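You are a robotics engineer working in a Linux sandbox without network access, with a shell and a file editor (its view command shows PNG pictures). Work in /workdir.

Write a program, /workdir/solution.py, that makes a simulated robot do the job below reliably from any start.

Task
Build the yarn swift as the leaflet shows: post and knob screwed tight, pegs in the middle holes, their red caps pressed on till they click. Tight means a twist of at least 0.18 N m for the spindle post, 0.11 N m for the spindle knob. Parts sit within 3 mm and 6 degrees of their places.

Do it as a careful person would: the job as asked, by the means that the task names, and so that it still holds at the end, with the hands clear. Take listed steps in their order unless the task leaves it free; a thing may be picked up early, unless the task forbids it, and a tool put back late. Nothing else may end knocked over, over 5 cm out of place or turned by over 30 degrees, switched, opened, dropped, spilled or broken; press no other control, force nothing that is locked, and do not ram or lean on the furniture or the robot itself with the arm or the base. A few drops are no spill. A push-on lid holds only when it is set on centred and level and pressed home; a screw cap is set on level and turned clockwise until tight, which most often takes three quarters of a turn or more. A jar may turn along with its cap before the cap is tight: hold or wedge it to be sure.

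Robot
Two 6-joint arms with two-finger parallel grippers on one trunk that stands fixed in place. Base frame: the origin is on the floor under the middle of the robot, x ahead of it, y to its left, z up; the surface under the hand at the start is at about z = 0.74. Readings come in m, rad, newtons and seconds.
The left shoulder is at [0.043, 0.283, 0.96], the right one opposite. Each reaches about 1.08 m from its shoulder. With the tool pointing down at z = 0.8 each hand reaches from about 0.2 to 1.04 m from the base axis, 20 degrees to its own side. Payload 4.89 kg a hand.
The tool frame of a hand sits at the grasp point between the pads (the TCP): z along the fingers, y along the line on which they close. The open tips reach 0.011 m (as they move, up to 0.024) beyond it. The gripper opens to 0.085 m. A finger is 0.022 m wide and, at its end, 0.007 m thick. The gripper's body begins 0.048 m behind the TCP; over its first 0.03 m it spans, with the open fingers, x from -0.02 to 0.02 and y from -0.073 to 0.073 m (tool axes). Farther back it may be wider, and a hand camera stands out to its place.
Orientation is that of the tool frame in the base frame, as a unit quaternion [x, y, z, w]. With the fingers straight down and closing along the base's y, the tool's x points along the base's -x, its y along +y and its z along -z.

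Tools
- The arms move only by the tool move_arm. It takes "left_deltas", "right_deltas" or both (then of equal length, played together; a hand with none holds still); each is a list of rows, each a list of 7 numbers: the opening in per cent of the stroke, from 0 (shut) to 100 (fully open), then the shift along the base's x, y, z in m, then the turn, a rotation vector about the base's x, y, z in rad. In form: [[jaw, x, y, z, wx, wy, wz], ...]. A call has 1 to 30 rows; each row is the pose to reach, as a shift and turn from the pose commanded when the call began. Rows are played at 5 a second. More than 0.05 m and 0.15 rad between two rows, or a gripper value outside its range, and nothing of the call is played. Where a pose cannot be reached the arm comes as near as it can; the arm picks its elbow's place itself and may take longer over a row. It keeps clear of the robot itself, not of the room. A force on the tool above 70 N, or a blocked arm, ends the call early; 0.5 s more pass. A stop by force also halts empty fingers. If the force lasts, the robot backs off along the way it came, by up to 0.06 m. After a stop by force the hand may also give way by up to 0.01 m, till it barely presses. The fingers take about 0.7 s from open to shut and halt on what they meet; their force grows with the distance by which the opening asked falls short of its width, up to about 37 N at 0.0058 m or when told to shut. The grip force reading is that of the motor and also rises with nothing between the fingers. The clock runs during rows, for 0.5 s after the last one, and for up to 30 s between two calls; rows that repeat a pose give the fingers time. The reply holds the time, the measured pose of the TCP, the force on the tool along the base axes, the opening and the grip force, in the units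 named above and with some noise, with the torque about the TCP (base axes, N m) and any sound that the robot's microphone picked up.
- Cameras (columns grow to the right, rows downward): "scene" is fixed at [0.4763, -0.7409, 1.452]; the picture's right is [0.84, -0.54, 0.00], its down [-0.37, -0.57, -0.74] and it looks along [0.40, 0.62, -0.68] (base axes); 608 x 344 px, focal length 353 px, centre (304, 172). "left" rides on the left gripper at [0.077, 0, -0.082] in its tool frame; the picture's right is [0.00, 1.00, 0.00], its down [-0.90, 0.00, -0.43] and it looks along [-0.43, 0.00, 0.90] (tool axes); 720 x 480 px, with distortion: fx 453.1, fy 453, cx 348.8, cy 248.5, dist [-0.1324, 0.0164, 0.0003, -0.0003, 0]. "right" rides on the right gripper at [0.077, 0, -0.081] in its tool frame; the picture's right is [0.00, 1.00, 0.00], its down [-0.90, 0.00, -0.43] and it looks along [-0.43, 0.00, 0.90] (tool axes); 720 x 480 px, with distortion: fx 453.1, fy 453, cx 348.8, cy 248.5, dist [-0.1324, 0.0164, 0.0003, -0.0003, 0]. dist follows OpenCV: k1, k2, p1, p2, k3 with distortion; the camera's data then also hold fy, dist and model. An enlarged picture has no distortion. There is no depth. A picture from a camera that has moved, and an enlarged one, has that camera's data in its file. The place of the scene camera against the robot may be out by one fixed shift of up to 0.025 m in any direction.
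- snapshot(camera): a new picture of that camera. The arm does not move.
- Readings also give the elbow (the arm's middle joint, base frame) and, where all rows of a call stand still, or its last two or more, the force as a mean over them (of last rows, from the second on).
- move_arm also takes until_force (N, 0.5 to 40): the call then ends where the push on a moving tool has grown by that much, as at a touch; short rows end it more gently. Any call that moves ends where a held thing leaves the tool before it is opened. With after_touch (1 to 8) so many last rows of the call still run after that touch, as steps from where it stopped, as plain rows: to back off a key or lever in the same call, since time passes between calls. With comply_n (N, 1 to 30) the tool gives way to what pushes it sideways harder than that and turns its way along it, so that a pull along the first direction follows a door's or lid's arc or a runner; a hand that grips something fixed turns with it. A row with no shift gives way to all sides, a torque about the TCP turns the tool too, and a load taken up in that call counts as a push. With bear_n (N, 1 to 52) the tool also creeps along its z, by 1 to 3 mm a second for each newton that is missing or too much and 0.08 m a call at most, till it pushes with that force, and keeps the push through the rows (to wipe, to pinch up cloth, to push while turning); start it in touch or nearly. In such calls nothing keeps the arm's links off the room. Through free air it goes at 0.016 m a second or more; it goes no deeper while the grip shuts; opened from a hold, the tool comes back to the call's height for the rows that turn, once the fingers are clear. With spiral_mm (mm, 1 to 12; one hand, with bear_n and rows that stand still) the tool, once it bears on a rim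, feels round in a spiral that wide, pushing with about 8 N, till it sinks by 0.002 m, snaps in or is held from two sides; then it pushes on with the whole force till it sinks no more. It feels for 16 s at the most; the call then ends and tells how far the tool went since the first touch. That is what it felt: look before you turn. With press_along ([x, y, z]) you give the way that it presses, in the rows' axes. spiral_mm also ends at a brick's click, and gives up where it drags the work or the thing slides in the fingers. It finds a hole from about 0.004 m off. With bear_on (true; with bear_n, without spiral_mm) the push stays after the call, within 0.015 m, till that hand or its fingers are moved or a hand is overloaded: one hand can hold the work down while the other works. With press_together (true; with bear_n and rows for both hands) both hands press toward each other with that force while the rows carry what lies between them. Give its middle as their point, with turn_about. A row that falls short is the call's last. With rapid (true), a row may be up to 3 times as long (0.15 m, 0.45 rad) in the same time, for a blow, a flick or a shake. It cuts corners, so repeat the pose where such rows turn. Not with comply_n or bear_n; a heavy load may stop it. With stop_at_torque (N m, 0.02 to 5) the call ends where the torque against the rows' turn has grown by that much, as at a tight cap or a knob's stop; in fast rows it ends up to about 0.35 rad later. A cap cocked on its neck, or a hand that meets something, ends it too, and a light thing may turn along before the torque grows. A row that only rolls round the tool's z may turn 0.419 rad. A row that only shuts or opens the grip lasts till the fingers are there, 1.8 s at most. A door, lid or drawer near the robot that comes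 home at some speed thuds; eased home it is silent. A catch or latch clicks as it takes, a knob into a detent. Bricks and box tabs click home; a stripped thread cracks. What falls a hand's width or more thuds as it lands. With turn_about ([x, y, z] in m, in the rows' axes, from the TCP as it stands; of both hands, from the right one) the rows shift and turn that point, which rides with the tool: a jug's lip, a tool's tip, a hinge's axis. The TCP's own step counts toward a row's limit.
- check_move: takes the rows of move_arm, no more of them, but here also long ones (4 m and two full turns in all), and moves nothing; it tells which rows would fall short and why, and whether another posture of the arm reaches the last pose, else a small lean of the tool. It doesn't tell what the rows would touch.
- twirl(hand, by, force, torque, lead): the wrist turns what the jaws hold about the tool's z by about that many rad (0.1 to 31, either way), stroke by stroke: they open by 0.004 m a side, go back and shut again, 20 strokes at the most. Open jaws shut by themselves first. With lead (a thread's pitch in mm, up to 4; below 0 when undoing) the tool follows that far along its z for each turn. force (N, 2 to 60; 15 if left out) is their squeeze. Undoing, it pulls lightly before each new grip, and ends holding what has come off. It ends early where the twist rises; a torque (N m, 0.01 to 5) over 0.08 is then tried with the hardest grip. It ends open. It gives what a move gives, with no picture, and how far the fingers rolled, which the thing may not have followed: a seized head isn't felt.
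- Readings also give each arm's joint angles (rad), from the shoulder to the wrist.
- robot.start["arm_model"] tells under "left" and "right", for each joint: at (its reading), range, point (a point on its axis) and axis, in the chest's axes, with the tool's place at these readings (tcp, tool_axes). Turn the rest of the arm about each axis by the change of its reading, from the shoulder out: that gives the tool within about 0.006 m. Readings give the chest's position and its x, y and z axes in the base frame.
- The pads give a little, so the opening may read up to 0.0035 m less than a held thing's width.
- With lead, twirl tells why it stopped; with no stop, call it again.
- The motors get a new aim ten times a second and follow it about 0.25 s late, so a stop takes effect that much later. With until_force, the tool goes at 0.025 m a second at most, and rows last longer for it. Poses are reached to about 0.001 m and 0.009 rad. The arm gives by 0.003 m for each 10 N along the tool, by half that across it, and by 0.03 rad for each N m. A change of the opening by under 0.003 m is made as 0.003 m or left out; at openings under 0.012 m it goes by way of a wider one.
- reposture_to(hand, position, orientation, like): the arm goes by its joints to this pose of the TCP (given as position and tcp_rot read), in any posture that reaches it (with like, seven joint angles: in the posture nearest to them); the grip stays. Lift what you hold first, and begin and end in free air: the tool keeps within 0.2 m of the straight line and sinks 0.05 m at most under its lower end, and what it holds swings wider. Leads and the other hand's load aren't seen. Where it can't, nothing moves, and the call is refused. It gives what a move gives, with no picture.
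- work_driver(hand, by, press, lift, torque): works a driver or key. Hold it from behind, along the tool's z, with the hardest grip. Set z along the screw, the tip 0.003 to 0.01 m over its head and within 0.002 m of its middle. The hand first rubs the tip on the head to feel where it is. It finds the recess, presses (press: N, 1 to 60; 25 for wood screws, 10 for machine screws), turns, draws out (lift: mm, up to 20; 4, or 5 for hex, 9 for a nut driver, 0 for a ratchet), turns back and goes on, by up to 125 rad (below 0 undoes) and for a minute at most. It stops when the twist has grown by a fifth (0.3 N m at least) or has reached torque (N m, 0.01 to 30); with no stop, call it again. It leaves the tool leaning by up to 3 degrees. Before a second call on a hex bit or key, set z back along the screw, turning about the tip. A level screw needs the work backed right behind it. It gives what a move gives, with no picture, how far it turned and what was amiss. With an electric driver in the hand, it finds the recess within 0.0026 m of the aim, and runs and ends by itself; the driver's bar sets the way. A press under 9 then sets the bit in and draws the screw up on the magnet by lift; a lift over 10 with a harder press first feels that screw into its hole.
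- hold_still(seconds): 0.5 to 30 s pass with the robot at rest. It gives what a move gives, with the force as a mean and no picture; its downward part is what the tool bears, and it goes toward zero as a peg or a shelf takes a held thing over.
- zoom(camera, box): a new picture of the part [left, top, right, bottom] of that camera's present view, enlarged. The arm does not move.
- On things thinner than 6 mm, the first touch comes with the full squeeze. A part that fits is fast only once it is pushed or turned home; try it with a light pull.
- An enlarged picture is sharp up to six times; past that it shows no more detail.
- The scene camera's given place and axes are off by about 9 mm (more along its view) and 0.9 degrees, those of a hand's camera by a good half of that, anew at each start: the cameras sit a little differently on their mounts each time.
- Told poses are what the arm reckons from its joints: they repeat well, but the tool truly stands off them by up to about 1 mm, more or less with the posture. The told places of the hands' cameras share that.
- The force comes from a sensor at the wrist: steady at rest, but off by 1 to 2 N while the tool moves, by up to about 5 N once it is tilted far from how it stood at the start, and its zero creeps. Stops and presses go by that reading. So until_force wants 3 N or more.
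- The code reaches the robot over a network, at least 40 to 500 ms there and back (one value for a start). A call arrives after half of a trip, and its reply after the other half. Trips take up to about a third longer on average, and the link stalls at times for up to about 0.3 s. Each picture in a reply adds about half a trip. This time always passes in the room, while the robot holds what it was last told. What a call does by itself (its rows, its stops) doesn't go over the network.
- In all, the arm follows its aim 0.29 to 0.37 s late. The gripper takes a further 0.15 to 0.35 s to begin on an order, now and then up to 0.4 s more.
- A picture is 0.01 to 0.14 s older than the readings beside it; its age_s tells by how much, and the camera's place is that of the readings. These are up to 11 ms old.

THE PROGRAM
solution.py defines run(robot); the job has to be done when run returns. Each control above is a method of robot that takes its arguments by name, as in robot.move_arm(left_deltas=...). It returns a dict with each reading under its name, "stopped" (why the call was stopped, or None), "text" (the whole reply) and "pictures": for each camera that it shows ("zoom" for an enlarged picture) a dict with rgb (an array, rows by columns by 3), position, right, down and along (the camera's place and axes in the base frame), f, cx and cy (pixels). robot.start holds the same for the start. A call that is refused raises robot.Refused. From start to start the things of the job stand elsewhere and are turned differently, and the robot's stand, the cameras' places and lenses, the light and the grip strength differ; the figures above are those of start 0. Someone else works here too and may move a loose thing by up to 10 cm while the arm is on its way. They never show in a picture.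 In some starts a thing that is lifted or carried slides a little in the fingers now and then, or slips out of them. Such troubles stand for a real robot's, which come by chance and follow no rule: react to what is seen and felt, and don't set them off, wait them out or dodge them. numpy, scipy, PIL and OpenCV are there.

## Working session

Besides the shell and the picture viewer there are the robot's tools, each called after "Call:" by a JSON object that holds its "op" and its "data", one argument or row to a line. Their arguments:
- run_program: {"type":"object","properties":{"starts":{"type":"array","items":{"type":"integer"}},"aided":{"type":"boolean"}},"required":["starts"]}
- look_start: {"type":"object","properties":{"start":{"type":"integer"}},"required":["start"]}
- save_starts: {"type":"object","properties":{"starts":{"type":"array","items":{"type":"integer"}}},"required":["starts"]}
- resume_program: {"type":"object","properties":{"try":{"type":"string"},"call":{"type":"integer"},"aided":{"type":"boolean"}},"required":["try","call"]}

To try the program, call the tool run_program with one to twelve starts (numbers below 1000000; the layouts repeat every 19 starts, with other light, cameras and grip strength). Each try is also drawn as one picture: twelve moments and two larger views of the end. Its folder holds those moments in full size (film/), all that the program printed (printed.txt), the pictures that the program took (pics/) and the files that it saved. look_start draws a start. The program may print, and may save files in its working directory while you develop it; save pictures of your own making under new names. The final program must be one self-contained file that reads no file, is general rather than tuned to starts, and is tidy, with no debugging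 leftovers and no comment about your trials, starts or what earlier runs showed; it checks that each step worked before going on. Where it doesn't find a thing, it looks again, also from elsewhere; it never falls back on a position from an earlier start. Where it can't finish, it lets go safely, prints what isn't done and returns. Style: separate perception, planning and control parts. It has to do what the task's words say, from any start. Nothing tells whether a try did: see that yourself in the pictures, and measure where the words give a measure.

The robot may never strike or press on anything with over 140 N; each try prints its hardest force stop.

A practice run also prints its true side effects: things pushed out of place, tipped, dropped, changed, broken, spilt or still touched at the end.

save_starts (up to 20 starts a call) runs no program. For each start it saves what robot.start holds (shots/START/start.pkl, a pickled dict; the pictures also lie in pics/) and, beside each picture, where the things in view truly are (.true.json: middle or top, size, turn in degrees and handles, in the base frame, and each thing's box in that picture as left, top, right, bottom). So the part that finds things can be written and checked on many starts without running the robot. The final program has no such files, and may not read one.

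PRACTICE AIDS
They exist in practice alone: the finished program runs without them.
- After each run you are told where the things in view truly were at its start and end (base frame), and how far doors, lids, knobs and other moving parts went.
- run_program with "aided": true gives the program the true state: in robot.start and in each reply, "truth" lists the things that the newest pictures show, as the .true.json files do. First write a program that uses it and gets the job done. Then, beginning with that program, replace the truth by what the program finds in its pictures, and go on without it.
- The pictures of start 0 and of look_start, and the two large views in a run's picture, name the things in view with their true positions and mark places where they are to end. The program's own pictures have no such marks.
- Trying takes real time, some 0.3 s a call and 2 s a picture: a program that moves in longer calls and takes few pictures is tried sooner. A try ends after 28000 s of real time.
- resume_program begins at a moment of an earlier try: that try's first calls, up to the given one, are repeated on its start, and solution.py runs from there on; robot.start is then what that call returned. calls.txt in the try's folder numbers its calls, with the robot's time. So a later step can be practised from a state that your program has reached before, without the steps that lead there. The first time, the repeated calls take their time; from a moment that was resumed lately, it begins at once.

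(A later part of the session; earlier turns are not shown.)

```bash
cd /workdir && cat src/e_job.py
```

```text
# ======================================================================================
# The job
# ======================================================================================

# Rounds of places to look at the table from: x, distance to the arm's own side, z, and the tool's tilt.
SURVEY_ROUNDS = (((0.62, 0.50, 1.17, 0.0), (0.78, 0.50, 1.17, 0.1), (0.78, 0.14, 1.17, 0.1), (0.62, 0.14, 1.17, 0.0)),
                 ((0.50, 0.32, 1.10, 0.3), (0.70, 0.66, 1.12, 0.2), (0.88, 0.60, 1.12, 0.4), (0.88, 0.32, 1.15, 0.4),
                  (0.70, 0.00, 1.12, 0.4)))
# Looks at the washers: the tool's lean, tilt and roll, its distance, and how far it stands aside.
CALIBRATION_LOOKS = ((0, 0, 0, 0.24, 0.10), (0, 0, 0, 0.24, -0.10), (0.35, 0, 0, 0.15, 0), (0, 0, 1.5, 0.14, 0),
                     (0, 0, 0, 0.14, 0), (0, 0, -1.5, 0.14, 0), (-0.35, 0, 0, 0.15, 0), (0, 0.25, 0, 0.18, 0))
# The heights over its place to which a part is lowered, and below which it has found its way in.
LOWERING = {**dict.fromkeys([*BARS, "spacer"], (-3 * MM, 3 * MM)), **dict.fromkeys(TWISTS, (-3 * MM, 7.5 * MM)),
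            "washer": (-3 * MM, 8 * MM), "peg": (0.7 * MM, 8 * MM), "cap": (1.8 * MM, 5.5 * MM)}
# How far outward of its hole's middle a peg is aimed, attempt by attempt: on the inner side its foot jams.
PEG_BIASES = (0.35 * MM, -0.05 * MM, 0.75 * MM)
PEG_STARTED = 11.5 * MM
MOST_STEPS, MOST_TROUBLES = 90, 14


class Workshop:
    """The hands at the table: how they get about and how they look at things."""

    def __init__(self, robot):
        self.link = Link(robot)
        self.hands = {side: Hand(self.link, side) for side in ("left", "right")}
        self.scene = Scene()
        self.planner = Planner(self.scene, [hand.arm for hand in self.hands.values()])

    def travel(self, hand, tool, opening=None, parking=True):
        """Take a hand through free air to a pose, with the other one out of the way."""
        goal = hand.arm.posture(tool, 0.05)
        if goal is None:
            raise Trouble(f"a pose is out of the {hand.side} arm's reach")
        other = next(other for other in self.hands.values() if other is not hand)
        if parking:
            self.park(other)
        load = [] if other.load is None else other.load.solids()
        room = self.planner.room(more=arm_as_solids(other.arm, other.posture, other.width) + load)
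        opening = hand.opening if opening is None else opening
        carried = hand.carried() if hand.load else np.vstack([hand.carried(), hand_spheres(round(opening, 3))])
        stops = room.route(hand.arm, hand.posture, goal, carried)
        if stops is None:
            raise Trouble(f"there is no free way for the {hand.side} arm")
        hand.opening = opening
        hand.follow(stops)

    def park(self, hand):
        rest = pose((0.50, 0.52 * hand.arm.sign, 1.10), TOOL_DOWN)
        if np.linalg.norm(hand.tool[:3, 3] - rest[:3, 3]) > 0.02:
            self.travel(hand, rest, parking=False)

    def wide_views(self, hand, stops):
        views = []
        for x, y, z, tilt in stops:
            self.travel(hand, pose((x, y * hand.arm.sign, z), tool_rotation(0, tilt)))
            if hand.opening < JAW_STROKE - MM:
                hand.set_jaws(JAW_STROKE)
            views.append(hand.snapshot())
        return views

    def calibrate(self, hand, washers):
        """Look at the washers from several sides to learn how the hand's camera sits; give their poses."""
        views = []
        for farther, enough in ((0.0, 0.65), (0.03, 0.4)):
            middle = (washers[0][:3, 3] + washers[1][:3, 3]) / 2
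            for lean, tilt, roll, distance, aside in CALIBRATION_LOOKS:
                twist = turn((1, 0, 0), lean) @ turn(UP, roll)
                tool = viewpoint(hand.arm, middle, distance + farther, aside, tilt, twist)
                if tool is not None:
                    self.travel(hand, tool)
                    views.append(hand.close_up(middle, 0.062))
            mount, found, support = calibrate(views, washers, hand.mount)
            note(hand.side, mount * 1000, [w[:3, 3] * 1000 for w in found], support)
            if support > enough:
                hand.mount = mount
                return found
        raise Trouble(f"the {hand.side} camera could not be calibrated")

    def first_look(self):
        """Find the washers, calibrate the cameras on them, and then find everything else."""
        views, washers = {side: [] for side in self.hands}, []
        for stops in SURVEY_ROUNDS:
            for side, hand in self.hands.items():
                views[side] += self.wide_views(hand, stops)
            every = views["left"] + views["right"]
            if not washers and len(found := find_washers(every)) == 2:
                self.scene.leaflet, washers = find_leaflet(every), found
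                for side in ("right", "left"):
                    washers = self.calibrate(self.hands[side], washers)
                    for view in views[side]:
                        view.mount_on(self.hands[side].mount)
            if washers:
                find_fixtures(self.scene, every, washers)
                find_lost(self.scene, every)
                if not self.scene.in_state("lost"):
                    return
        raise Trouble("not found: " + ", ".join(part.kind for part in self.scene.in_state("lost")))

    def survey(self):
        """Look over the whole table again, and from further places where something is missing."""
        views = []
        for stops in SURVEY_ROUNDS:
            for hand in self.hands.values():
                views += self.wide_views(hand, stops)
            update_scene(self.scene, views)
            note("survey lost", [p.kind for p in self.scene.in_state("lost")])
            if not self.scene.in_state("lost"):
                return

    def look_at_swift(self, hand):
        self.travel(hand, viewpoint(hand.arm, self.scene.base[:3, 3], 0.33))
        if not refit_swift(self.scene, [hand.snapshot()]):
            raise Trouble("the swift is not where it was")

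    def check_load(self, hand):
        frame = locate_load(hand.views_of(hand.load), hand.load, hand.tool, hand.pads)
        if frame is None:
            raise Trouble(f"the {hand.load.kind} does not sit right between the fingers")
        hand.hold_at(frame)


class Builder(Workshop):
    """Carries out the planner's moves until the swift stands."""

    # Taking and leaving parts

    def approach(self, hand, move, parking=True):
        """Go over a part and look where it is exactly; give the tool's pose for the grasp."""
        part, grasp = move.part, move.grasp
        note("PICK", part.kind, "seat" if move.seat else "by", hand.side, grasp.cost, move.cost, part.frame[:3, 3], hand.arm.posture(grasp.at(part.frame)))
        self.travel(hand, hover_over(hand.arm, grasp.at(part.frame), HOVER), grasp.opening, parking)
        frame = locate_part(self.scene, hand.views_of(part), part)
        if frame is None:
            if part.state == "loose":
                part.settle(None)
            raise Trouble(f"the {part.kind} is not where it was")
        change, part.frame = change_between(part.frame, frame), frame
        if np.linalg.norm(change[:3]) > 0.012 or np.linalg.norm(change[3:]) > 0.3:
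            raise Surprise(f"the {part.kind} lies another way")
        hand.slide(hover_over(hand.arm, grasp.at(frame), 0.05))
        return grasp.at(frame)

    def straddle(self, hand, move):
        """Come down with a finger on either side of a part."""
        tool = self.approach(hand, move)
        stopped = hand.slide(tool, 5 * MM, until_force=6)
        note(" down", stopped, (hand.tool - tool)[:3, 3] * 1000)
        if stopped and hand.tool[2, 3] > tool[2, 3] + 2 * MM:
            raise Trouble(f"something is in the way to the {move.part.kind}")

    def grip(self, hand, move):
        self.straddle(hand, move)
        if move.part.kind == "washer" and move.part.frame[2, 3] < TABLE_Z + 3 * MM:
            hand.slide(shifted(hand.aim, -UP * 6 * MM), 1.5 * MM, until_force=3)
            note(" touched", (hand.tool - move.grasp.at(move.part.frame))[2, 3] * 1000, hand.force)
        if not hand.grip(move.grasp.width):
            hand.set_jaws(move.grasp.opening)
            raise Trouble(f"the {move.part.kind} could not be gripped")
        note(" closed", hand.width * 1000, hand.force)

    def leave(self, hand, frame):
        hand.let_go(frame)
        hand.rise()
        hand.refine_aim()

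    def push_along(self, hand, move, force):
        """Follow a move's way with the fingers about its bar; give where that ends, or None if it is blocked."""
        error = move.part.frame @ inverse(move.drag[0])
        tools = drag_tools(move.grasp, [error @ frame for frame in move.drag])
        stopped = hand.play(tools[1:] + tools[-1:], until_force=force)
        note(" dragged", stopped, hand.force)
        return None if stopped else error @ move.goal

    def drag(self, hand, move):
        """Pull a bar or the whole swift over the table."""
        self.grip(hand, move)
        start = hand.tool
        frame = self.push_along(hand, move, 12)
        hand.set_jaws(move.grasp.width + RELEASE_PLAY)
        if move.seat is None:
            move.part.settle(frame)
        else:
            self.scene.shift_swift((hand.tool - start)[:3, 3] * (1, 1, 0))
        if frame is None:
            raise Trouble(f"the {move.part.kind} met something")
        hand.rise(step=6 * MM)
        if move.seat is not None:
            self.survey()

    def nudge(self, hand, move):
        """Push a part over the table with shut fingers, and look where it has gone."""
        self.straddle(hand, move)
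        self.push_along(hand, move, 6)
        move.part.settle(None)
        hand.slide(shifted(hand.aim, 0.1 * (move.drag[0] - move.goal)[:3, 3]))
        hand.rise(step=6 * MM)
        self.survey()

    def turn_arms(self, hand, move):
        """Nudge the swift's arms round without gripping them, so that they do not rock."""
        self.straddle(hand, move)
        frame = self.push_along(hand, move, 6)
        if frame is None:
            raise Trouble("the swift's arms met something")
        self.scene.move_swift(self.scene.base, frame @ inverse(move.seat.place))
        hand.rise(step=6 * MM)
        self.look_at_swift(hand)

    def set_down(self, hand, goal, sure=True):
        """Put the load on the table or into its rack; when not sure, leave it wherever it touches."""
        kind = hand.load.kind
        self.travel(hand, hover_over(hand.arm, goal @ hand.grasp.tool, 0.045))
        if sure:
            self.check_load(hand)
        short = hand.lower(goal, 0.035, -3 * MM)
        if kind == "peg" and short > 3 * MM:
            short = hand.feel_for_hole(goal)
        if short > 4 * MM + hand.grasp.drop and sure:
            raise Trouble(f"something is in the way of the {kind}")
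        self.leave(hand, shifted(goal, (hand.load.frame - goal)[:3, 3] * (1, 1, 0)))

    def hand_over(self, giver, move):
        """Hold a bar up for the other hand, which takes it over its top face and lays it down."""
        part, taker, grasp = move.part, self.hands[move.partner.arm.side], move.partner.grasp
        self.travel(giver, move.goal @ giver.grasp.tool)
        self.check_load(giver)
        giver.slide(move.goal @ giver.grasp.tool)
        self.travel(taker, drawn_back(grasp.at(part.frame)), grasp.opening, parking=False)
        if taker.slide(grasp.at(part.frame), 5 * MM, until_force=6) or not taker.grip(grasp.width):
            taker.withdraw(grasp.opening)
            raise Trouble(f"the {part.kind} could not be taken over")
        note(" TAKEN OVER", taker.width * 1000, taker.force, giver.force)
        giver.load = None
        taker.take_on(part, grasp)
        part.origin = move.partner.goal
        giver.withdraw(move.grasp.opening)
        self.set_down(taker, move.partner.goal)

    # Putting parts into the swift

    def bring(self, hand, seat, twin):
        """Take the load over its seat and look at both; give the pose that it has to take."""
        scene, room = self.scene, self.planner.room()
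        over = shifted(scene.place_of(seat) @ twin @ hand.grasp.tool, UP * (seat.entry + 0.02))
        self.travel(hand, seat_viewpoint(hand.arm, room, over, mouth_of(scene, seat), seat.kind, hand.grasp))
        self.check_load(hand)
        refit_swift(scene, [hand.snapshot()], hand.load.solids())
        view = hand.close_up(mouth_of(scene, seat), 0.035 if seat.kind == "upper base" else 0.02)
        place = locate_seat(scene, view, seat, hand.load.solids())
        if place is None:
            raise Trouble(f"the seat of the {seat.kind} is not where it was")
        tool = place @ twin @ hand.grasp.tool
        askew = seat.kind in TWISTS and (flat_distance(tool, place) > 2.5 * MM or tool[2, 2] > -0.999)
        if askew or room.gap_along(hand.arm, [shifted(tool, UP * 6 * MM)], hand_spheres(round(hand.width, 3))) < 0:
            raise Trouble(f"the {seat.kind} has to be gripped anew")
        hand.slide(shifted(tool, UP * (seat.entry + 0.02)))
        return place @ twin

    def level_off(self, hand, goal):
        """Raise a load that has slid down on its way in, so that it does not hold the swift's arm down."""
        frame = locate_load(hand.views_of(hand.load), hand.load, hand.tool, hand.pads, self.scene.solids())
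        if frame is not None and frame[2, 3] < hand.load.frame[2, 3] - 2 * MM:
            note(" LEVEL OFF", (frame - hand.load.frame)[:3, 3] * 1000)
            hand.slide(shifted(hand.aim, UP * (goal[2, 3] - frame[2, 3])), 1.5 * MM)

    def start_peg(self, hand, seat, goal, bias):
        """Bring a peg's foot just into its hole; give the pose to aim at from there, or None if it rubs.

        A foot that rubs drags the arm down, which then springs back and shakes the other pegs out.
        """
        def height():
            view = hand.close_up(mouth_of(self.scene, seat), 0.03)
            return height_of_hole(self.scene, view, seat, [solid.grown(MM) for solid in hand.load.solids()])

        outward = self.scene.rotor[:3, :3] @ seat.place[:3, 3] * (1, 1, 0) / PEG_HOLES[1]
        aim = hand.line_up(shifted(goal, bias * outward), seat.entry + 5 * MM, outward)
        level = height()
        hand.lower(aim, seat.entry + 5 * MM, PEG_STARTED)
        dip = level - height()
        note(" START PEG", bias * 1000, "dip", dip * 1000, "r", (hand.load.frame - goal)[:3, 3] @ outward * 1000)
        return aim if dip < 1.1 * MM else None

    def lower_into(self, hand, seat, goal, attempt):
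        """Lower the load toward its pose in a seat; tell the height over that pose at which it ends."""
        start, end = seat.entry + 5 * MM, LOWERING[seat.kind][0]
        if seat.kind == "peg":
            start, goal = PEG_STARTED, self.start_peg(hand, seat, goal, PEG_BIASES[attempt])
        if goal is None:
            return start
        short = hand.lower(goal, start, end)
        if seat.kind in ("peg", "cap"):
            self.level_off(hand, shifted(goal, UP * end))
            return short
        for _ in range(2):
            short = hand.feel_for_hole(goal) if short > LOWERING[seat.kind][1] else short
        if short < seat.entry:
            self.scene.shift_swift((hand.load.frame - goal)[:3, 3] * (1, 1, 0))
        return short

    def insert(self, hand, move):
        """Lower the load into its seat, looking again where it misses; give the pose that it has there."""
        seat = move.seat
        twin = pose(rotation=(inverse(self.scene.place_of(seat)) @ move.goal)[:3, :3])
        for attempt in range(3):
            goal = self.bring(hand, seat, twin)
            short = self.lower_into(hand, seat, goal, attempt)
            if short < LOWERING[seat.kind][1]:
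                return goal
            hand.rise(seat.entry + 0.02 - short, 2 * MM)
        raise Trouble(f"the {seat.kind} does not go into its seat")

    def screw_on(self, hand, seat):
        """Screw down the gripped part that sits on its thread."""
        try:
            hand.screw(seat.entry - 3 * MM, TWISTS[seat.kind])
        finally:
            hand.set_jaws(hand.grasp.width + RELEASE_PLAY)
        seat.fast = True
        hand.rise()
        self.look_at_swift(hand)

    def press_on(self, moves):
        """Press caps home from above with shut fingers, all at once."""
        hands, tops = [self.hands[move.arm.side] for move in moves], []
        for hand, move in zip(hands, moves):
            tool = self.approach(hand, move, parking=hand is hands[0])
            tops.append(poke(to_world(move.part.frame, (0, 0, CAP_HEIGHT)), tool[:3, :3]))
            hand.set_jaws(0.0)
        loose = [move.seat for move in moves if not move.seat.fast]
        snaps = press_till_snaps(hands, tops, len(loose), 42)
        for i, seat in enumerate(loose):
            seat.fast, seat.presses = i < snaps, seat.presses + 1
        for hand in hands:
            hand.rise(0.03)
        if snaps < len(loose):
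            raise Trouble("a cap does not click")

    def fit(self, hand, move):
        """Build the load into the swift and look that it sits there."""
        part, seat = move.part, move.seat
        if seat.kind == "lower base":
            self.set_down(hand, move.goal)
            self.scene.move_swift(part.frame, part.frame)
            goal = part.frame
        else:
            goal = self.insert(hand, move)
        if seat.kind in TWISTS:
            hand.load = None
            self.scene.fill(seat, part)
            self.screw_on(hand, seat)
            return
        if hand.load is not None:
            self.leave(hand, goal)
        self.scene.fill(seat, part)
        frame = locate_part(self.scene, hand.views_of(part), part)
        if frame is None or flat_distance(frame, part.frame) > 5 * MM:
            raise Trouble(f"the {part.kind} is not seen in its seat")

    # The course of the job

    def choose_site(self):
        site = self.scene.site = self.planner.choose_site()
        self.scene.move_swift(site, site)

    def carry_out(self, move):
        hand, built = self.hands[move.arm.side], move.part.state == "built"
        self.link.sounds = ""
        if move.drag and built and move.seat.turns:
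            self.turn_arms(hand, move)
        elif move.drag:
            (self.drag if move.grasp.width else self.nudge)(hand, move)
        elif built and move.part.kind == "cap":
            self.press_on([move, move.partner] if move.partner else [move])
        elif built:
            self.grip(hand, move)
            hand.grasp = move.grasp
            self.screw_on(hand, move.seat)
        else:
            self.grip(hand, move)
            hand.take_on(move.part, move.grasp)
            hand.rise()
            self.check_load(hand)
            if move.partner:
                self.hand_over(hand, move)
            elif move.seat is None:
                self.set_down(hand, move.goal)
            else:
                self.fit(hand, move)
        if "thud" in self.link.sounds:
            raise Trouble("something fell")

    def empty_hands(self):
        """Draw the hands up out of the work and put back what they hold."""
        for hand in self.hands.values():
            hand.back_off()
            if hand.load is not None:
                move = self.planner.put_back(hand.arm, hand.load, hand.grasp)
                self.set_down(hand, hand.load.origin if move is None else move.goal, sure=False)

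    def build(self):
        """Work through the leaflet; after any trouble, and once at the end, look at everything anew."""
        unsure, checked, troubles = False, False, 0
        for _ in range(MOST_STEPS):
            tried = []
            try:
                if unsure:
                    self.empty_hands()
                    self.survey()
                    unsure, checked = False, True
                elif move := self.planner.next_move():
                    checked, tried = False, [move.grasp.at(move.part.frame)]
                    self.carry_out(move)
                elif checked:
                    return
                else:
                    unsure = True
            except Trouble as trouble:
                print("Looking again:", trouble)
                note("TROUBLE", trouble)
                unsure, troubles = not isinstance(trouble, Surprise), troubles + 1
                self.planner.failed += tried * unsure
                if troubles > MOST_TROUBLES:
                    break
            save_state(self)
        raise Trouble("the job does not get on")

    def stand_clear(self):
        self.empty_hands()
        for hand in self.hands.values():
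            self.park(hand)


def run(robot):
    builder = Builder(robot)
    try:
        builder.first_look()
        builder.choose_site()
        builder.build()
        print("The swift is built.")
    except Trouble as trouble:
        missing = [seat.kind for seat in builder.scene.seats if not seat.fast]
        print(f"Stopped, as {trouble}. Not in place: {', '.join(missing)}.")
    try:
        builder.stand_clear()
    except Trouble as trouble:
        print(f"The hands could not be parked, as {trouble}.")
```

```bash
cd /workdir && sed -n 1,480p src/c_planning.py
```

```text
# ======================================================================================
# Planning
# ======================================================================================

TOOL_DOWN = np.diag([-1.0, 1.0, -1.0])


def tool_rotation(yaw, tilt=0.0):
    """Fingers down with the camera on the side opposite to yaw, then tilted to point toward yaw."""
    return turn(UP, yaw) @ turn((0, 1, 0), -tilt) @ TOOL_DOWN


class Arm:
    """Kinematics of one arm in its elbow-up posture.

    A posture is: heading, shoulder, elbow, the wrist's pitch and side lean, and the tool's roll.
    """
    UPPER, FOREARM, OFFSET, WRIST, TOOL = 0.425, 0.392, 0.1333, 0.0997, 0.242
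    LOW = np.array([-2.0, -0.9, 0.30, -0.9, -1.15, -2.98])
    HIGH = np.array([2.0, 1.6, 2.65, 1.4, 1.15, 2.98])

    def __init__(self, side):
        self.side = side
        self.sign = 1 if side == "left" else -1
        self.shoulder = np.array([0.06, 0.42 * self.sign, 0.96])

    def bearing(self, point):
        """The heading of the arm's plane when its wrist is over a point."""
        x, y = point[:2] - self.shoulder[:2]
        return np.arctan2(y, x) + self.sign * np.arcsin(self.OFFSET / max(np.hypot(x, y), self.OFFSET))

    def posture(self, tool, slack=0.0):
        """The posture that puts the tool at a pose, or None; slack widens the joints' limits."""
        wrist = tool[:3, 3] - self.TOOL * tool[:3, 2]
        bearing = self.bearing(wrist)
        outward, across = heading(bearing), heading(bearing + np.pi / 2)
        pitch = np.arctan2(tool[:3, 2] @ outward, -tool[2, 2])
        link = outward * np.cos(pitch) + UP * np.sin(pitch)
        reach = wrist - self.WRIST * link - self.shoulder
        far, high = reach @ outward, reach[2]
        cosine = (far ** 2 + high ** 2 - self.UPPER ** 2 - self.FOREARM ** 2) / (2 * self.UPPER * self.FOREARM)
        if abs(cosine) > 1 + 0.1 * slack:
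            return None
        cosine = np.clip(cosine, -1, 1)
        elbow = np.arccos(cosine)
        shoulder = np.arctan2(far, high) - np.arctan2(self.FOREARM * np.sin(elbow), self.UPPER + self.FOREARM * cosine)
        lean = np.arcsin(np.clip(tool[:3, 2] @ across, -1, 1))
        roll = np.arctan2(link @ tool[:3, 1], -link @ tool[:3, 0])
        posture = np.array([bearing, shoulder, elbow, pitch, lean, roll])
        return posture if ((posture > self.LOW - slack) & (posture < self.HIGH + slack)).all() else None

    def skeleton(self, posture):
        """The tool's pose, and the links as (one end, other end, radius)."""
        bearing, shoulder, elbow, pitch, lean, roll = posture
        outward, inward = heading(bearing), -self.sign * heading(bearing + np.pi / 2)
        knee = self.shoulder + self.UPPER * (outward * np.sin(shoulder) + UP * np.cos(shoulder))
        joint = knee + self.FOREARM * (outward * np.sin(shoulder + elbow) + UP * np.cos(shoulder + elbow))
        link = outward * np.cos(pitch) + UP * np.sin(pitch)
        wrist = joint + self.OFFSET * inward + self.WRIST * link
        rotation = tool_rotation(bearing, pitch) @ turn((1, 0, 0), -lean) @ turn(UP, roll)
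        links = [(self.shoulder + 0.137 * inward, knee + 0.137 * inward, 0.075), (knee, joint, 0.060),
                 (joint - 0.02 * inward, joint + self.OFFSET * inward, 0.055),
                 (wrist - (self.WRIST + 0.02) * link, wrist, 0.052),
                 (wrist - 0.025 * rotation[:, 2], wrist + 0.07 * rotation[:, 2], 0.048)]
        return pose(wrist + self.TOOL * rotation[:, 2], rotation), links

    def tool(self, posture):
        return self.skeleton(posture)[0]

    def spheres(self, posture, carried):
        """Spheres for the links and for what the tool carries, in the base frame."""
        tool, links = self.skeleton(posture)
        rows = [moved_spheres(carried, tool)]
        for start, end, radius in links:
            centres = np.linspace(start, end, int(np.linalg.norm(end - start) / 0.04) + 2)
            rows.append(np.column_stack([centres, np.full(len(centres), radius)]))
        return np.vstack(rows)

    def sweep(self, start, end, step, angle):
        """Postures on the way from one to another, in steps that the tool keeps within."""
        a, middle, b = (self.tool(p) for p in (start, (start + end) / 2, end))
        length = np.linalg.norm(middle[:3, 3] - a[:3, 3]) + np.linalg.norm(b[:3, 3] - middle[:3, 3])
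        change = end - start
        swing = max(np.linalg.norm([*change[3:5], change[5] - change[0]]), abs(change[5]), abs(change[0]))
        count = int(max(length / step, swing / angle)) + 1
        return np.linspace(start, end, count + 1)[1:]


@functools.lru_cache(maxsize=None)
def hand_spheres(opening):
    return np.vstack([solid.spheres() for solid in finger_solids(opening) + HAND_BODY])


@functools.lru_cache(maxsize=None)
def part_spheres(kind):
    return np.vstack([solid.spheres() for solid in SHAPES[kind].solids])


def moved_spheres(spheres, frame):
    return np.column_stack([to_world(frame, spheres[:, :3]), spheres[:, 3]])


def placed_spheres(kind, frame):
    return moved_spheres(part_spheres(kind), frame)


def solids_near(solids, low, high, margin):
    """Those solids that may come within a margin of the box between two corners."""
    for solid in solids:
        extent = abs(solid.frame[:3, :3]) @ solid.half + margin
        if ((solid.frame[:3, 3] + extent > low) & (solid.frame[:3, 3] - extent < high)).all():
            yield solid


def clearance(spheres, solids, enough=0.03):
    """The least gap between spheres and solids, counted up to 'enough'."""
    low, high = (spheres[:, :3] - spheres[:, 3:]).min(0), (spheres[:, :3] + spheres[:, 3:]).max(0)
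    return min([enough] + [(solid.distance(spheres[:, :3]) - spheres[:, 3]).min()
                           for solid in solids_near(solids, low, high, enough)])


def runs_into(spheres, offset, solids, margin):
    """Tell whether spheres that slide by an offset come nearer to solids than a margin, and than they were."""
    gaps = [clearance(spheres + np.append(offset * share, 0), solids) for share in np.linspace(0, 1, 12)]
    return min(gaps) < min(gaps[0] - 1.5 * MM, margin)


def share_in_sight(tool, points, solids, margin=0.0):
    """The share of some points that solids do not hide from the camera on a tool."""
    eye, seen = to_world(tool, CAMERA_PLACE), np.ones(len(points), bool)
    for solid in solids_near(solids, np.minimum(points.min(0), eye), np.maximum(points.max(0), eye), margin):
        seen &= ~solid.hides(eye, points, margin)
    return seen.mean()


class Room:
    """What an arm has to keep clear of."""

    def __init__(self, solids, table_edge, failed=()):
        self.solids, self.table_edge, self.failed = list(solids), table_edge, failed

    def penalty(self, tool):
        """What it costs to try a pose that is much like one that has led to trouble."""
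        return sum(flat_distance(tool, other) < 0.02 and np.linalg.norm(change_between(tool, other)[3:]) < 0.3
                   for other in self.failed)

    def gap(self, arm, posture, carried):
        """The least gap to things; the table counts with a bonus, as its height is known well."""
        spheres = arm.spheres(posture, carried)
        over = spheres[spheres[:, 0] + spheres[:, 3] > self.table_edge]
        above = (over[:, 2] - over[:, 3]).min(initial=np.inf) - TABLE_Z
        return clearance(spheres, self.solids) if above > 0.5 * MM else -1.0

    def gap_along(self, arm, tools, carried):
        """The least gap over some tool poses; below zero where one is out of reach."""
        postures = [arm.posture(tool) for tool in tools]
        if any(posture is None for posture in postures) or np.ptp(postures, axis=0).max() > 1.5:
            return -1.0
        least = np.inf
        for posture in postures:
            least = min(least, self.gap(arm, posture, carried))
            if least < 0:
                break
        return least

    def open_above(self, arm, tool, carried):
        """Tell whether the tool can rise from a pose till it is above everything."""
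        stops = raised(arm, arm.posture(tool), TABLE_Z + 0.23)
        return stops is not None and all(self.gap(arm, posture, carried) > 6 * MM
                                         for a, b in zip(stops, stops[1:]) for posture in arm.sweep(a, b, 0.035, 0.2))

    def route(self, arm, start, end, carried):
        """Postures to pass through from start to end, as low as things allow, or None.

        The gap asked for is less near an end that itself lies close to something.
        """
        solids = self.solids + [box((self.table_edge, -1.0, 0.6), (1.6, 1.0, TABLE_Z))]
        ends = [(arm.tool(posture)[:3, 3], clearance(arm.spheres(posture, carried), solids))
                for posture in (start, end)]

        def free(posture, margin):
            point = arm.tool(posture)[:3, 3]
            need = min(gap - MM + 0.2 * max(np.linalg.norm(point - place) - 0.08, 0) for place, gap in ends)
            return clearance(arm.spheres(posture, carried), solids) > min(need, margin)

        hub = np.append(arm.posture(pose((0.62, 0.25 * arm.sign, 1.08), TOOL_DOWN))[:5], (start[5] + end[5]) / 2)
        heights = (0, 0.84, 0.89, 0.94, 1.0, 1.06, 1.13)
        for margin, via, height in itertools.product((12 * MM, 3 * MM), ([], [hub]), heights):
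            rise, fall = raised(arm, start, height), raised(arm, end, height)
            if rise is None or fall is None:
                continue
            stops = rise + via + fall[::-1]
            if all(free(posture, margin) for a, b in zip(stops, stops[1:]) for posture in arm.sweep(a, b, 0.015, 0.07)):
                return stops
        return None


def raised(arm, posture, height):
    """Postures that lift the tool to a height, drawing it in where the reach asks for that."""
    stops, tool = [posture], arm.tool(posture)
    while tool[2, 3] < height - MM:
        tool = shifted(tool, UP * min(0.06, height - tool[2, 3]))
        for _ in range(12):
            if arm.posture(tool, 0.03) is not None:
                break
            tool = shifted(tool, -0.01 * heading(posture[0]))
        else:
            return None
        stops.append(arm.posture(tool, 0.03))
    return stops


def link_solids(arm, posture):
    solids = []
    for start, end, radius in arm.skeleton(posture)[1]:
        rotation = Rotation.align_vectors([end - start], [UP])[0].as_matrix()
        solids.append(cylinder(radius, -radius, np.linalg.norm(end - start) + radius).placed(pose(start, rotation)))
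    return solids


def arm_as_solids(arm, posture, opening):
    tool = arm.tool(posture)
    return [solid.placed(tool) for solid in finger_solids(opening) + HAND_BODY] + link_solids(arm, posture)


# --------------------------------------------------------------------------------------
# Grasps
# --------------------------------------------------------------------------------------

@dataclass(eq=False)
class Grasp:
    tool: np.ndarray        # the tool's pose in the frame of the held part
    width: float
    opening: float          # of the jaws while they come down
    cost: float
    tip: np.ndarray = field(default_factory=pose)       # how the part tips as leaning fingers shut on it
    drop: float = 0.0       # from how high over its goal the part may be let go

    def at(self, frame):
        """The tool's pose to take a part that rests at a frame."""
        return frame @ self.tip @ self.tool


# Width between the pads, height of the grip's middle, and lowest height of the finger tips.
GRIPS = {"lower base": (BASE_WIDTH, 0.012, 0.003), "upper base": (BASE_WIDTH, 0.012, 0.003),
         "lower arm": (ARM_WIDTH, 0.010, 0.002), "upper arm": (ARM_WIDTH, 0.010, 0.002),
         "post": (0.028, 0.033, 0.024), "washer": (0.028, 0.0015, -0.005), "spacer": (0.036, 0.006, 0.0015),
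         "knob": (0.030, 0.016, 0.008), "peg": (0.015, 0.048, 0.036), "cap": (0.024, 0.010, 0.001)}
TILTS = (0.0, 0.15, -0.15, 0.3, -0.3)
WIDE_TILTS = TILTS + (0.45, -0.45, 0.6, -0.6, 0.72)
RIGHTING_TILTS = (-0.8, -0.55, -0.3, 0.0, 0.3, 0.6, 0.7, 0.8, 0.9, 1.0)
LEANS = (0.0, 0.1, -0.1, 0.2, -0.2)
BAR_OFFSETS = (0.038, -0.038, 0.055, -0.055)
RELEASE_PLAY = 9 * MM


def pinch(point, yaw, tilt, width, lowest, off_middle=6 * MM):
    """The tool pose whose pads close on a point while their corners stay above a height."""
    rotation = tool_rotation(yaw, tilt)
    toward_corner = np.clip(0.012 * tilt, -off_middle, off_middle)
    spare = point[2] - lowest - (FINGER_HALF_WIDTH - abs(toward_corner)) * abs(np.sin(tilt))
    depth = min(spare / np.cos(tilt), 0.014)
    return pose(point - rotation @ (toward_corner, 0, finger_reach(width) - depth), rotation)


def poke(point, rotation):
    """The tool pose whose shut finger tips rest on a point, near their lowest edge."""
    toward_corner = np.clip(-0.03 * rotation[2, 0], -6 * MM, 6 * MM)
    return pose(point - rotation @ (toward_corner, 0, finger_reach(0.0)), rotation)


def fits_hand(kind, grasp):
    solids = [solid.placed(inverse(grasp.tool)) for solid in SHAPES[kind].solids]
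    return clearance(hand_spheres(round(grasp.width + RELEASE_PLAY, 3)), solids) > 3 * MM


def twins(kind, frame):
    """Poses in which a part looks the same as in the given one."""
    count = 2 if kind in BARS else 24
    return [frame @ upright(0, 0, 0, yaw) for yaw in np.arange(count) * 2 * np.pi / count]


@functools.lru_cache(maxsize=None)
def upright_grasps(kind, tilts, offsets=(0.0,), leans=(0.0,), floor=-1.0):
    """Ways to take a part that stands as it should, with the finger tips above a floor.

    An offset puts a bar's middle toward the camera; a lean tips the bar over one of its long edges.
    """
    width, height, lowest = GRIPS[kind]
    grasps = []
    for tilt, offset, lean, play in itertools.product(tilts, offsets, leans, (0.016, RELEASE_PLAY)):
        cost = 2 * abs(tilt) + 12 * abs(offset) + 8 * abs(lean) + 0.4 * (offset < 0) + 0.3 * (play < 0.012)
        tool = pinch(np.array([offset, 0, height + 0.013 * abs(lean)]), 0, tilt, width,
                     max(lowest, floor) + 0.013 * abs(lean))
        edge = pose((0, -np.sign(lean) * width / 2, 0))
        tip = edge @ pose(rotation=turn((1, 0, 0), lean)) @ inverse(edge)
        if fits_hand(kind, Grasp(tool, width, width + play, cost)):
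            grasps += [Grasp(twin @ tool, width, width + play, cost, twin @ tip @ inverse(twin))
                       for twin in twins(kind, np.eye(4))]
    return grasps


def overturned_grasps(part):
    """Ways to take a bar over whichever face is uppermost, with the fingers slanting along it."""
    quarters = round(np.arctan2(part.frame[2, 1], part.frame[2, 2]) / (np.pi / 2))
    width, height = BARS[part.kind][1:3][::-1 if quarters % 2 else 1]
    level = pose(body_middle(part.kind), turn((1, 0, 0), -quarters * np.pi / 2))
    grasps = []
    for tilt, offset, depth in itertools.product((0.6, -0.6, 0.3, -0.3), BAR_OFFSETS, (0.016, 0.011, 0.008)):
        tool = pinch(np.array([offset, 0, (height - depth) / 2]), 0, tilt, width, height / 2 - depth)
        cost = 12 * abs(offset) - abs(tilt) - 100 * depth + 2.2
        grasps += [Grasp(twin @ tool, width, width + 0.012, cost) for twin in twins(part.kind, level)]
    return [grasp for grasp in grasps if fits_hand(part.kind, grasp)]


def toppled_grasps(part):
    """Ways to take a part that does not stand, such that the wrist can turn it further up."""
    if part.kind in BARS:
        return overturned_grasps(part)
    width, height, _ = GRIPS[part.kind]
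    heights = {"post": (0.024,), "peg": (height, 0.068, 0.008)}.get(part.kind, (height,))
    askew = {"cap": (0, 0.5, -0.5, 1.0, -1.0), "knob": (0, 0.45, -0.45)}.get(part.kind, (0,))
    toward_foot = np.arctan2(-part.frame[1, 2], -part.frame[0, 2])
    yaws = toward_foot + (np.arange(6) * np.pi / 6 if part.frame[2, 2] < -0.98 else np.array(askew))
    squat = part.kind not in ("post", "peg")
    lowest, off_middle, drop = (MM, 0.0, 4 * MM) if squat else (2 * MM, 6 * MM, 0.0)
    grasps = []
    for z, yaw, tilt, flip, play in itertools.product(heights, yaws, RIGHTING_TILTS, (1, -1), (0.02, RELEASE_PLAY)):
        point = to_world(part.frame, UP * z)
        point[2] = max(point[2], TABLE_Z + 0.013 * squat)
        tool = inverse(part.frame) @ pinch(point, yaw + np.pi * (flip < 0), flip * tilt, width, TABLE_Z + lowest, off_middle)
        cost = 0.5 * (play < 0.012) + 2 * abs(tool[2, 1]) + 40 * abs(z - heights[0])
        grasps.append(Grasp(tool, width, width + play, cost, drop=drop))
    return [grasp for grasp in grasps if fits_hand(part.kind, grasp)]


def from_above(grasps):
    """Those grasps in which the hand can stand the part upright."""
    return [grasp for grasp in grasps if grasp.tool[2, 2] < -0.55 and abs(grasp.tool[2, 1]) < 0.05]


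def stands(part):
    return part.frame[2, 2] > 0.95


def table_floor(part):
    """The table's height under an upright part, with a little to spare."""
    return round(max(TABLE_Z - part.frame[2, 3] + 0.8 * MM, -5 * MM), 4)


def grasps_to_seat(part):
    """Grasps that are exact enough to put a part into the swift with."""
    if not stands(part):
        return from_above(toppled_grasps(part)) if part.kind == "peg" else []
    if part.kind == "lower base":
        return grasps_to_table(part)
    if part.kind in BARS:
        return upright_grasps(part.kind, TILTS, BAR_OFFSETS)
    return upright_grasps(part.kind, TILTS[:1] if part.kind in TWISTS else TILTS, floor=table_floor(part))


def grasps_to_table(part):
    """Grasps that are good for carrying a part; a bar gives too little hold in the middle of an open notch."""
    if not stands(part):
        return toppled_grasps(part)
    if part.kind in BARS:
        shoulder = BARS[part.kind][3] / 2
        middle = (shoulder, -shoulder) if part.kind.startswith("lower") else (0.0,)
        return upright_grasps(part.kind, WIDE_TILTS, middle + BAR_OFFSETS, LEANS)
    return upright_grasps(part.kind, WIDE_TILTS, floor=table_floor(part))


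def grasps_to_tow(part):
    """Grasps by which a part of the swift pulls all of it along; the post is taken by the tip of its spindle."""
    if part.kind != "post":
        return upright_grasps(part.kind, TILTS, BAR_OFFSETS if part.kind in BARS else (0.0,))
    return [Grasp(twin @ pinch(UP * 0.082, 0, tilt, 6 * MM, 0.077), 6 * MM, 0.022, 2 * abs(tilt))
            for tilt in TILTS for twin in twins(part.kind, np.eye(4))]


def pushes(part, direction):
    """Poses of the shut fingers just behind a part, from which they push it along a heading."""
    point = np.append(to_world(part.frame, body_middle(part.kind))[:2], TABLE_Z + 0.01)
    spheres, grasps = hand_spheres(0.0), []
    for yaw, tilt, aside in itertools.product((np.pi, np.pi / 2, -np.pi / 2), (0.0, 0.3, -0.3, 0.6, -0.6), (0, 1, -1)):
        tool = pinch(point + 7 * MM * aside * heading(direction + np.pi / 2), direction + yaw, tilt, 0.0, TABLE_Z + 2 * MM)
        while clearance(moved_spheres(spheres, tool), part.solids()) < 4 * MM:
            tool = shifted(tool, -3 * MM * heading(direction))
        grasps.append(Grasp(inverse(part.frame) @ tool, 0.0, 0.0, 2 * abs(tilt) + abs(aside) + 0.3 * (yaw != np.pi)))
    return grasps


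def grasps_to_drag(part):
    end = BARS[part.kind][0] / 2 - 0.015
    return upright_grasps(part.kind, (0.0, 0.3, -0.3, 0.6, -0.6), tuple(end * np.array([0.5, 0.75, 1, -0.5, -0.75, -1])),
                          LEANS + (0.3, -0.3))


# --------------------------------------------------------------------------------------
# Picking and placing
# --------------------------------------------------------------------------------------

HOVER = 0.055
LEAST_GAP = 2.5 * MM


def posture_cost(arm, tool):
    """How awkward a pose is for an arm; infinite where it is out of reach."""
    posture = arm.posture(tool)
    if posture is None:
        return np.inf
    _, _, elbow, _, lean, roll = np.abs(posture)
    return 0.15 * roll + 0.3 * lean + 1.5 * max(0, 0.75 - elbow) + max(0, roll - 2.6)


def hover_over(arm, tool, height):
    """The pose from which the tool comes down, drawn in a little where the reach asks for that."""
    hover = shifted(tool, UP * height)
    for _ in range(3):
        if arm.posture(hover) is None:
            hover = shifted(hover, -4 * MM * heading(arm.bearing(tool[:3, 3])))
    return hover


def drawn_back(tool):
    return shifted(tool, -0.05 * tool[:3, 2])


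def viewpoint(arm, point, distance, aside=0.0, tilt=0.0, twist=np.eye(3)):
    """A pose from which the hand's camera sees a point, as upright as the arm's reach allows; or None."""
    for slant in np.arange(0, 0.8, 0.1):
        rotation = tool_rotation(arm.bearing(point), slant + tilt) @ twist
        tool = pose(point - rotation @ (0.02, aside, distance), rotation)
        if posture_cost(arm, tool) < 0.6:
            return tool
    return None


def seat_viewpoint(arm, room, over, mouth, kind, grasp):
    """A pose beside the one over a seat, from which the camera sees the seat's mouth past the fingers and their load."""
    held = [solid.placed(inverse(grasp.tool)) for solid in SHAPES[kind].solids] + finger_solids(grasp.width)
    carried = np.vstack([hand_spheres(round(grasp.width, 3)), placed_spheres(kind, inverse(grasp.tool))])
    marks = mouth + np.array(list(itertools.product((-4 * MM, 4 * MM), repeat=3)))
    asides = [(0, y, 0) for y in (0.06, -0.06, 0.09, -0.09, 0.04, -0.04)] if kind in BARS else [(-0.03, 0, 0), (-0.015, 0, 0)]
    looks = [shifted(over, over[:3, :3] @ aside * (1, 1, 0)) for aside in asides]
    free = [look for look in looks if room.gap_along(arm, [look, over], carried) > 5 * MM]
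    return max(free, key=lambda look: share_in_sight(look, marks, [solid.placed(look) for solid in held], 2 * MM), default=over)


def line_between(start, end, step, angle=0.08):
    """Poses on the straight way from one to another, with both ends."""
    change = change_between(start, end)
    count = int(max(np.linalg.norm(change[:3]) / step, np.linalg.norm(change[3:]) / angle)) + 1
    return [changed(start, change * share) for share in np.linspace(0, 1, count + 1)]


def path_cost(arm, room, tools, opening):
    gap = room.gap_along(arm, tools, hand_spheres(round(opening, 3)))
    return 60 * max(0.0, 0.015 - gap) if gap > LEAST_GAP else np.inf


def descent_cost(arm, room, tool, opening, height, load=np.empty((0, 4))):
    """The cost of coming down to a pose and of leaving it; load gives spheres in the tool frame."""
    hover = hover_over(arm, tool, height)
    cost = path_cost(arm, room, line_between(tool, hover, 0.02), opening)
    carried = np.vstack([hand_spheres(round(opening, 3)), load])
    return cost if cost < np.inf and room.open_above(arm, hover, carried) else np.inf


def picks(arms, room, part, grasps, lifted=True, in_sight=0.55):
    """The ways to take a part that are in reach, in sight and free, as cost, arm and grasp, the easiest first."""
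    points = placed_spheres(part.kind, part.frame)[:, :3]
    tools = [(grasp, grasp.at(part.frame)) for grasp in grasps]
    options = [(posture_cost(arm, tool) + grasp.cost + room.penalty(tool), arm, grasp, tool)
               for arm in arms for grasp, tool in tools]
    for cost, arm, grasp, tool in sorted(options, key=lambda option: option[0]):
        if cost == np.inf:
            return
```

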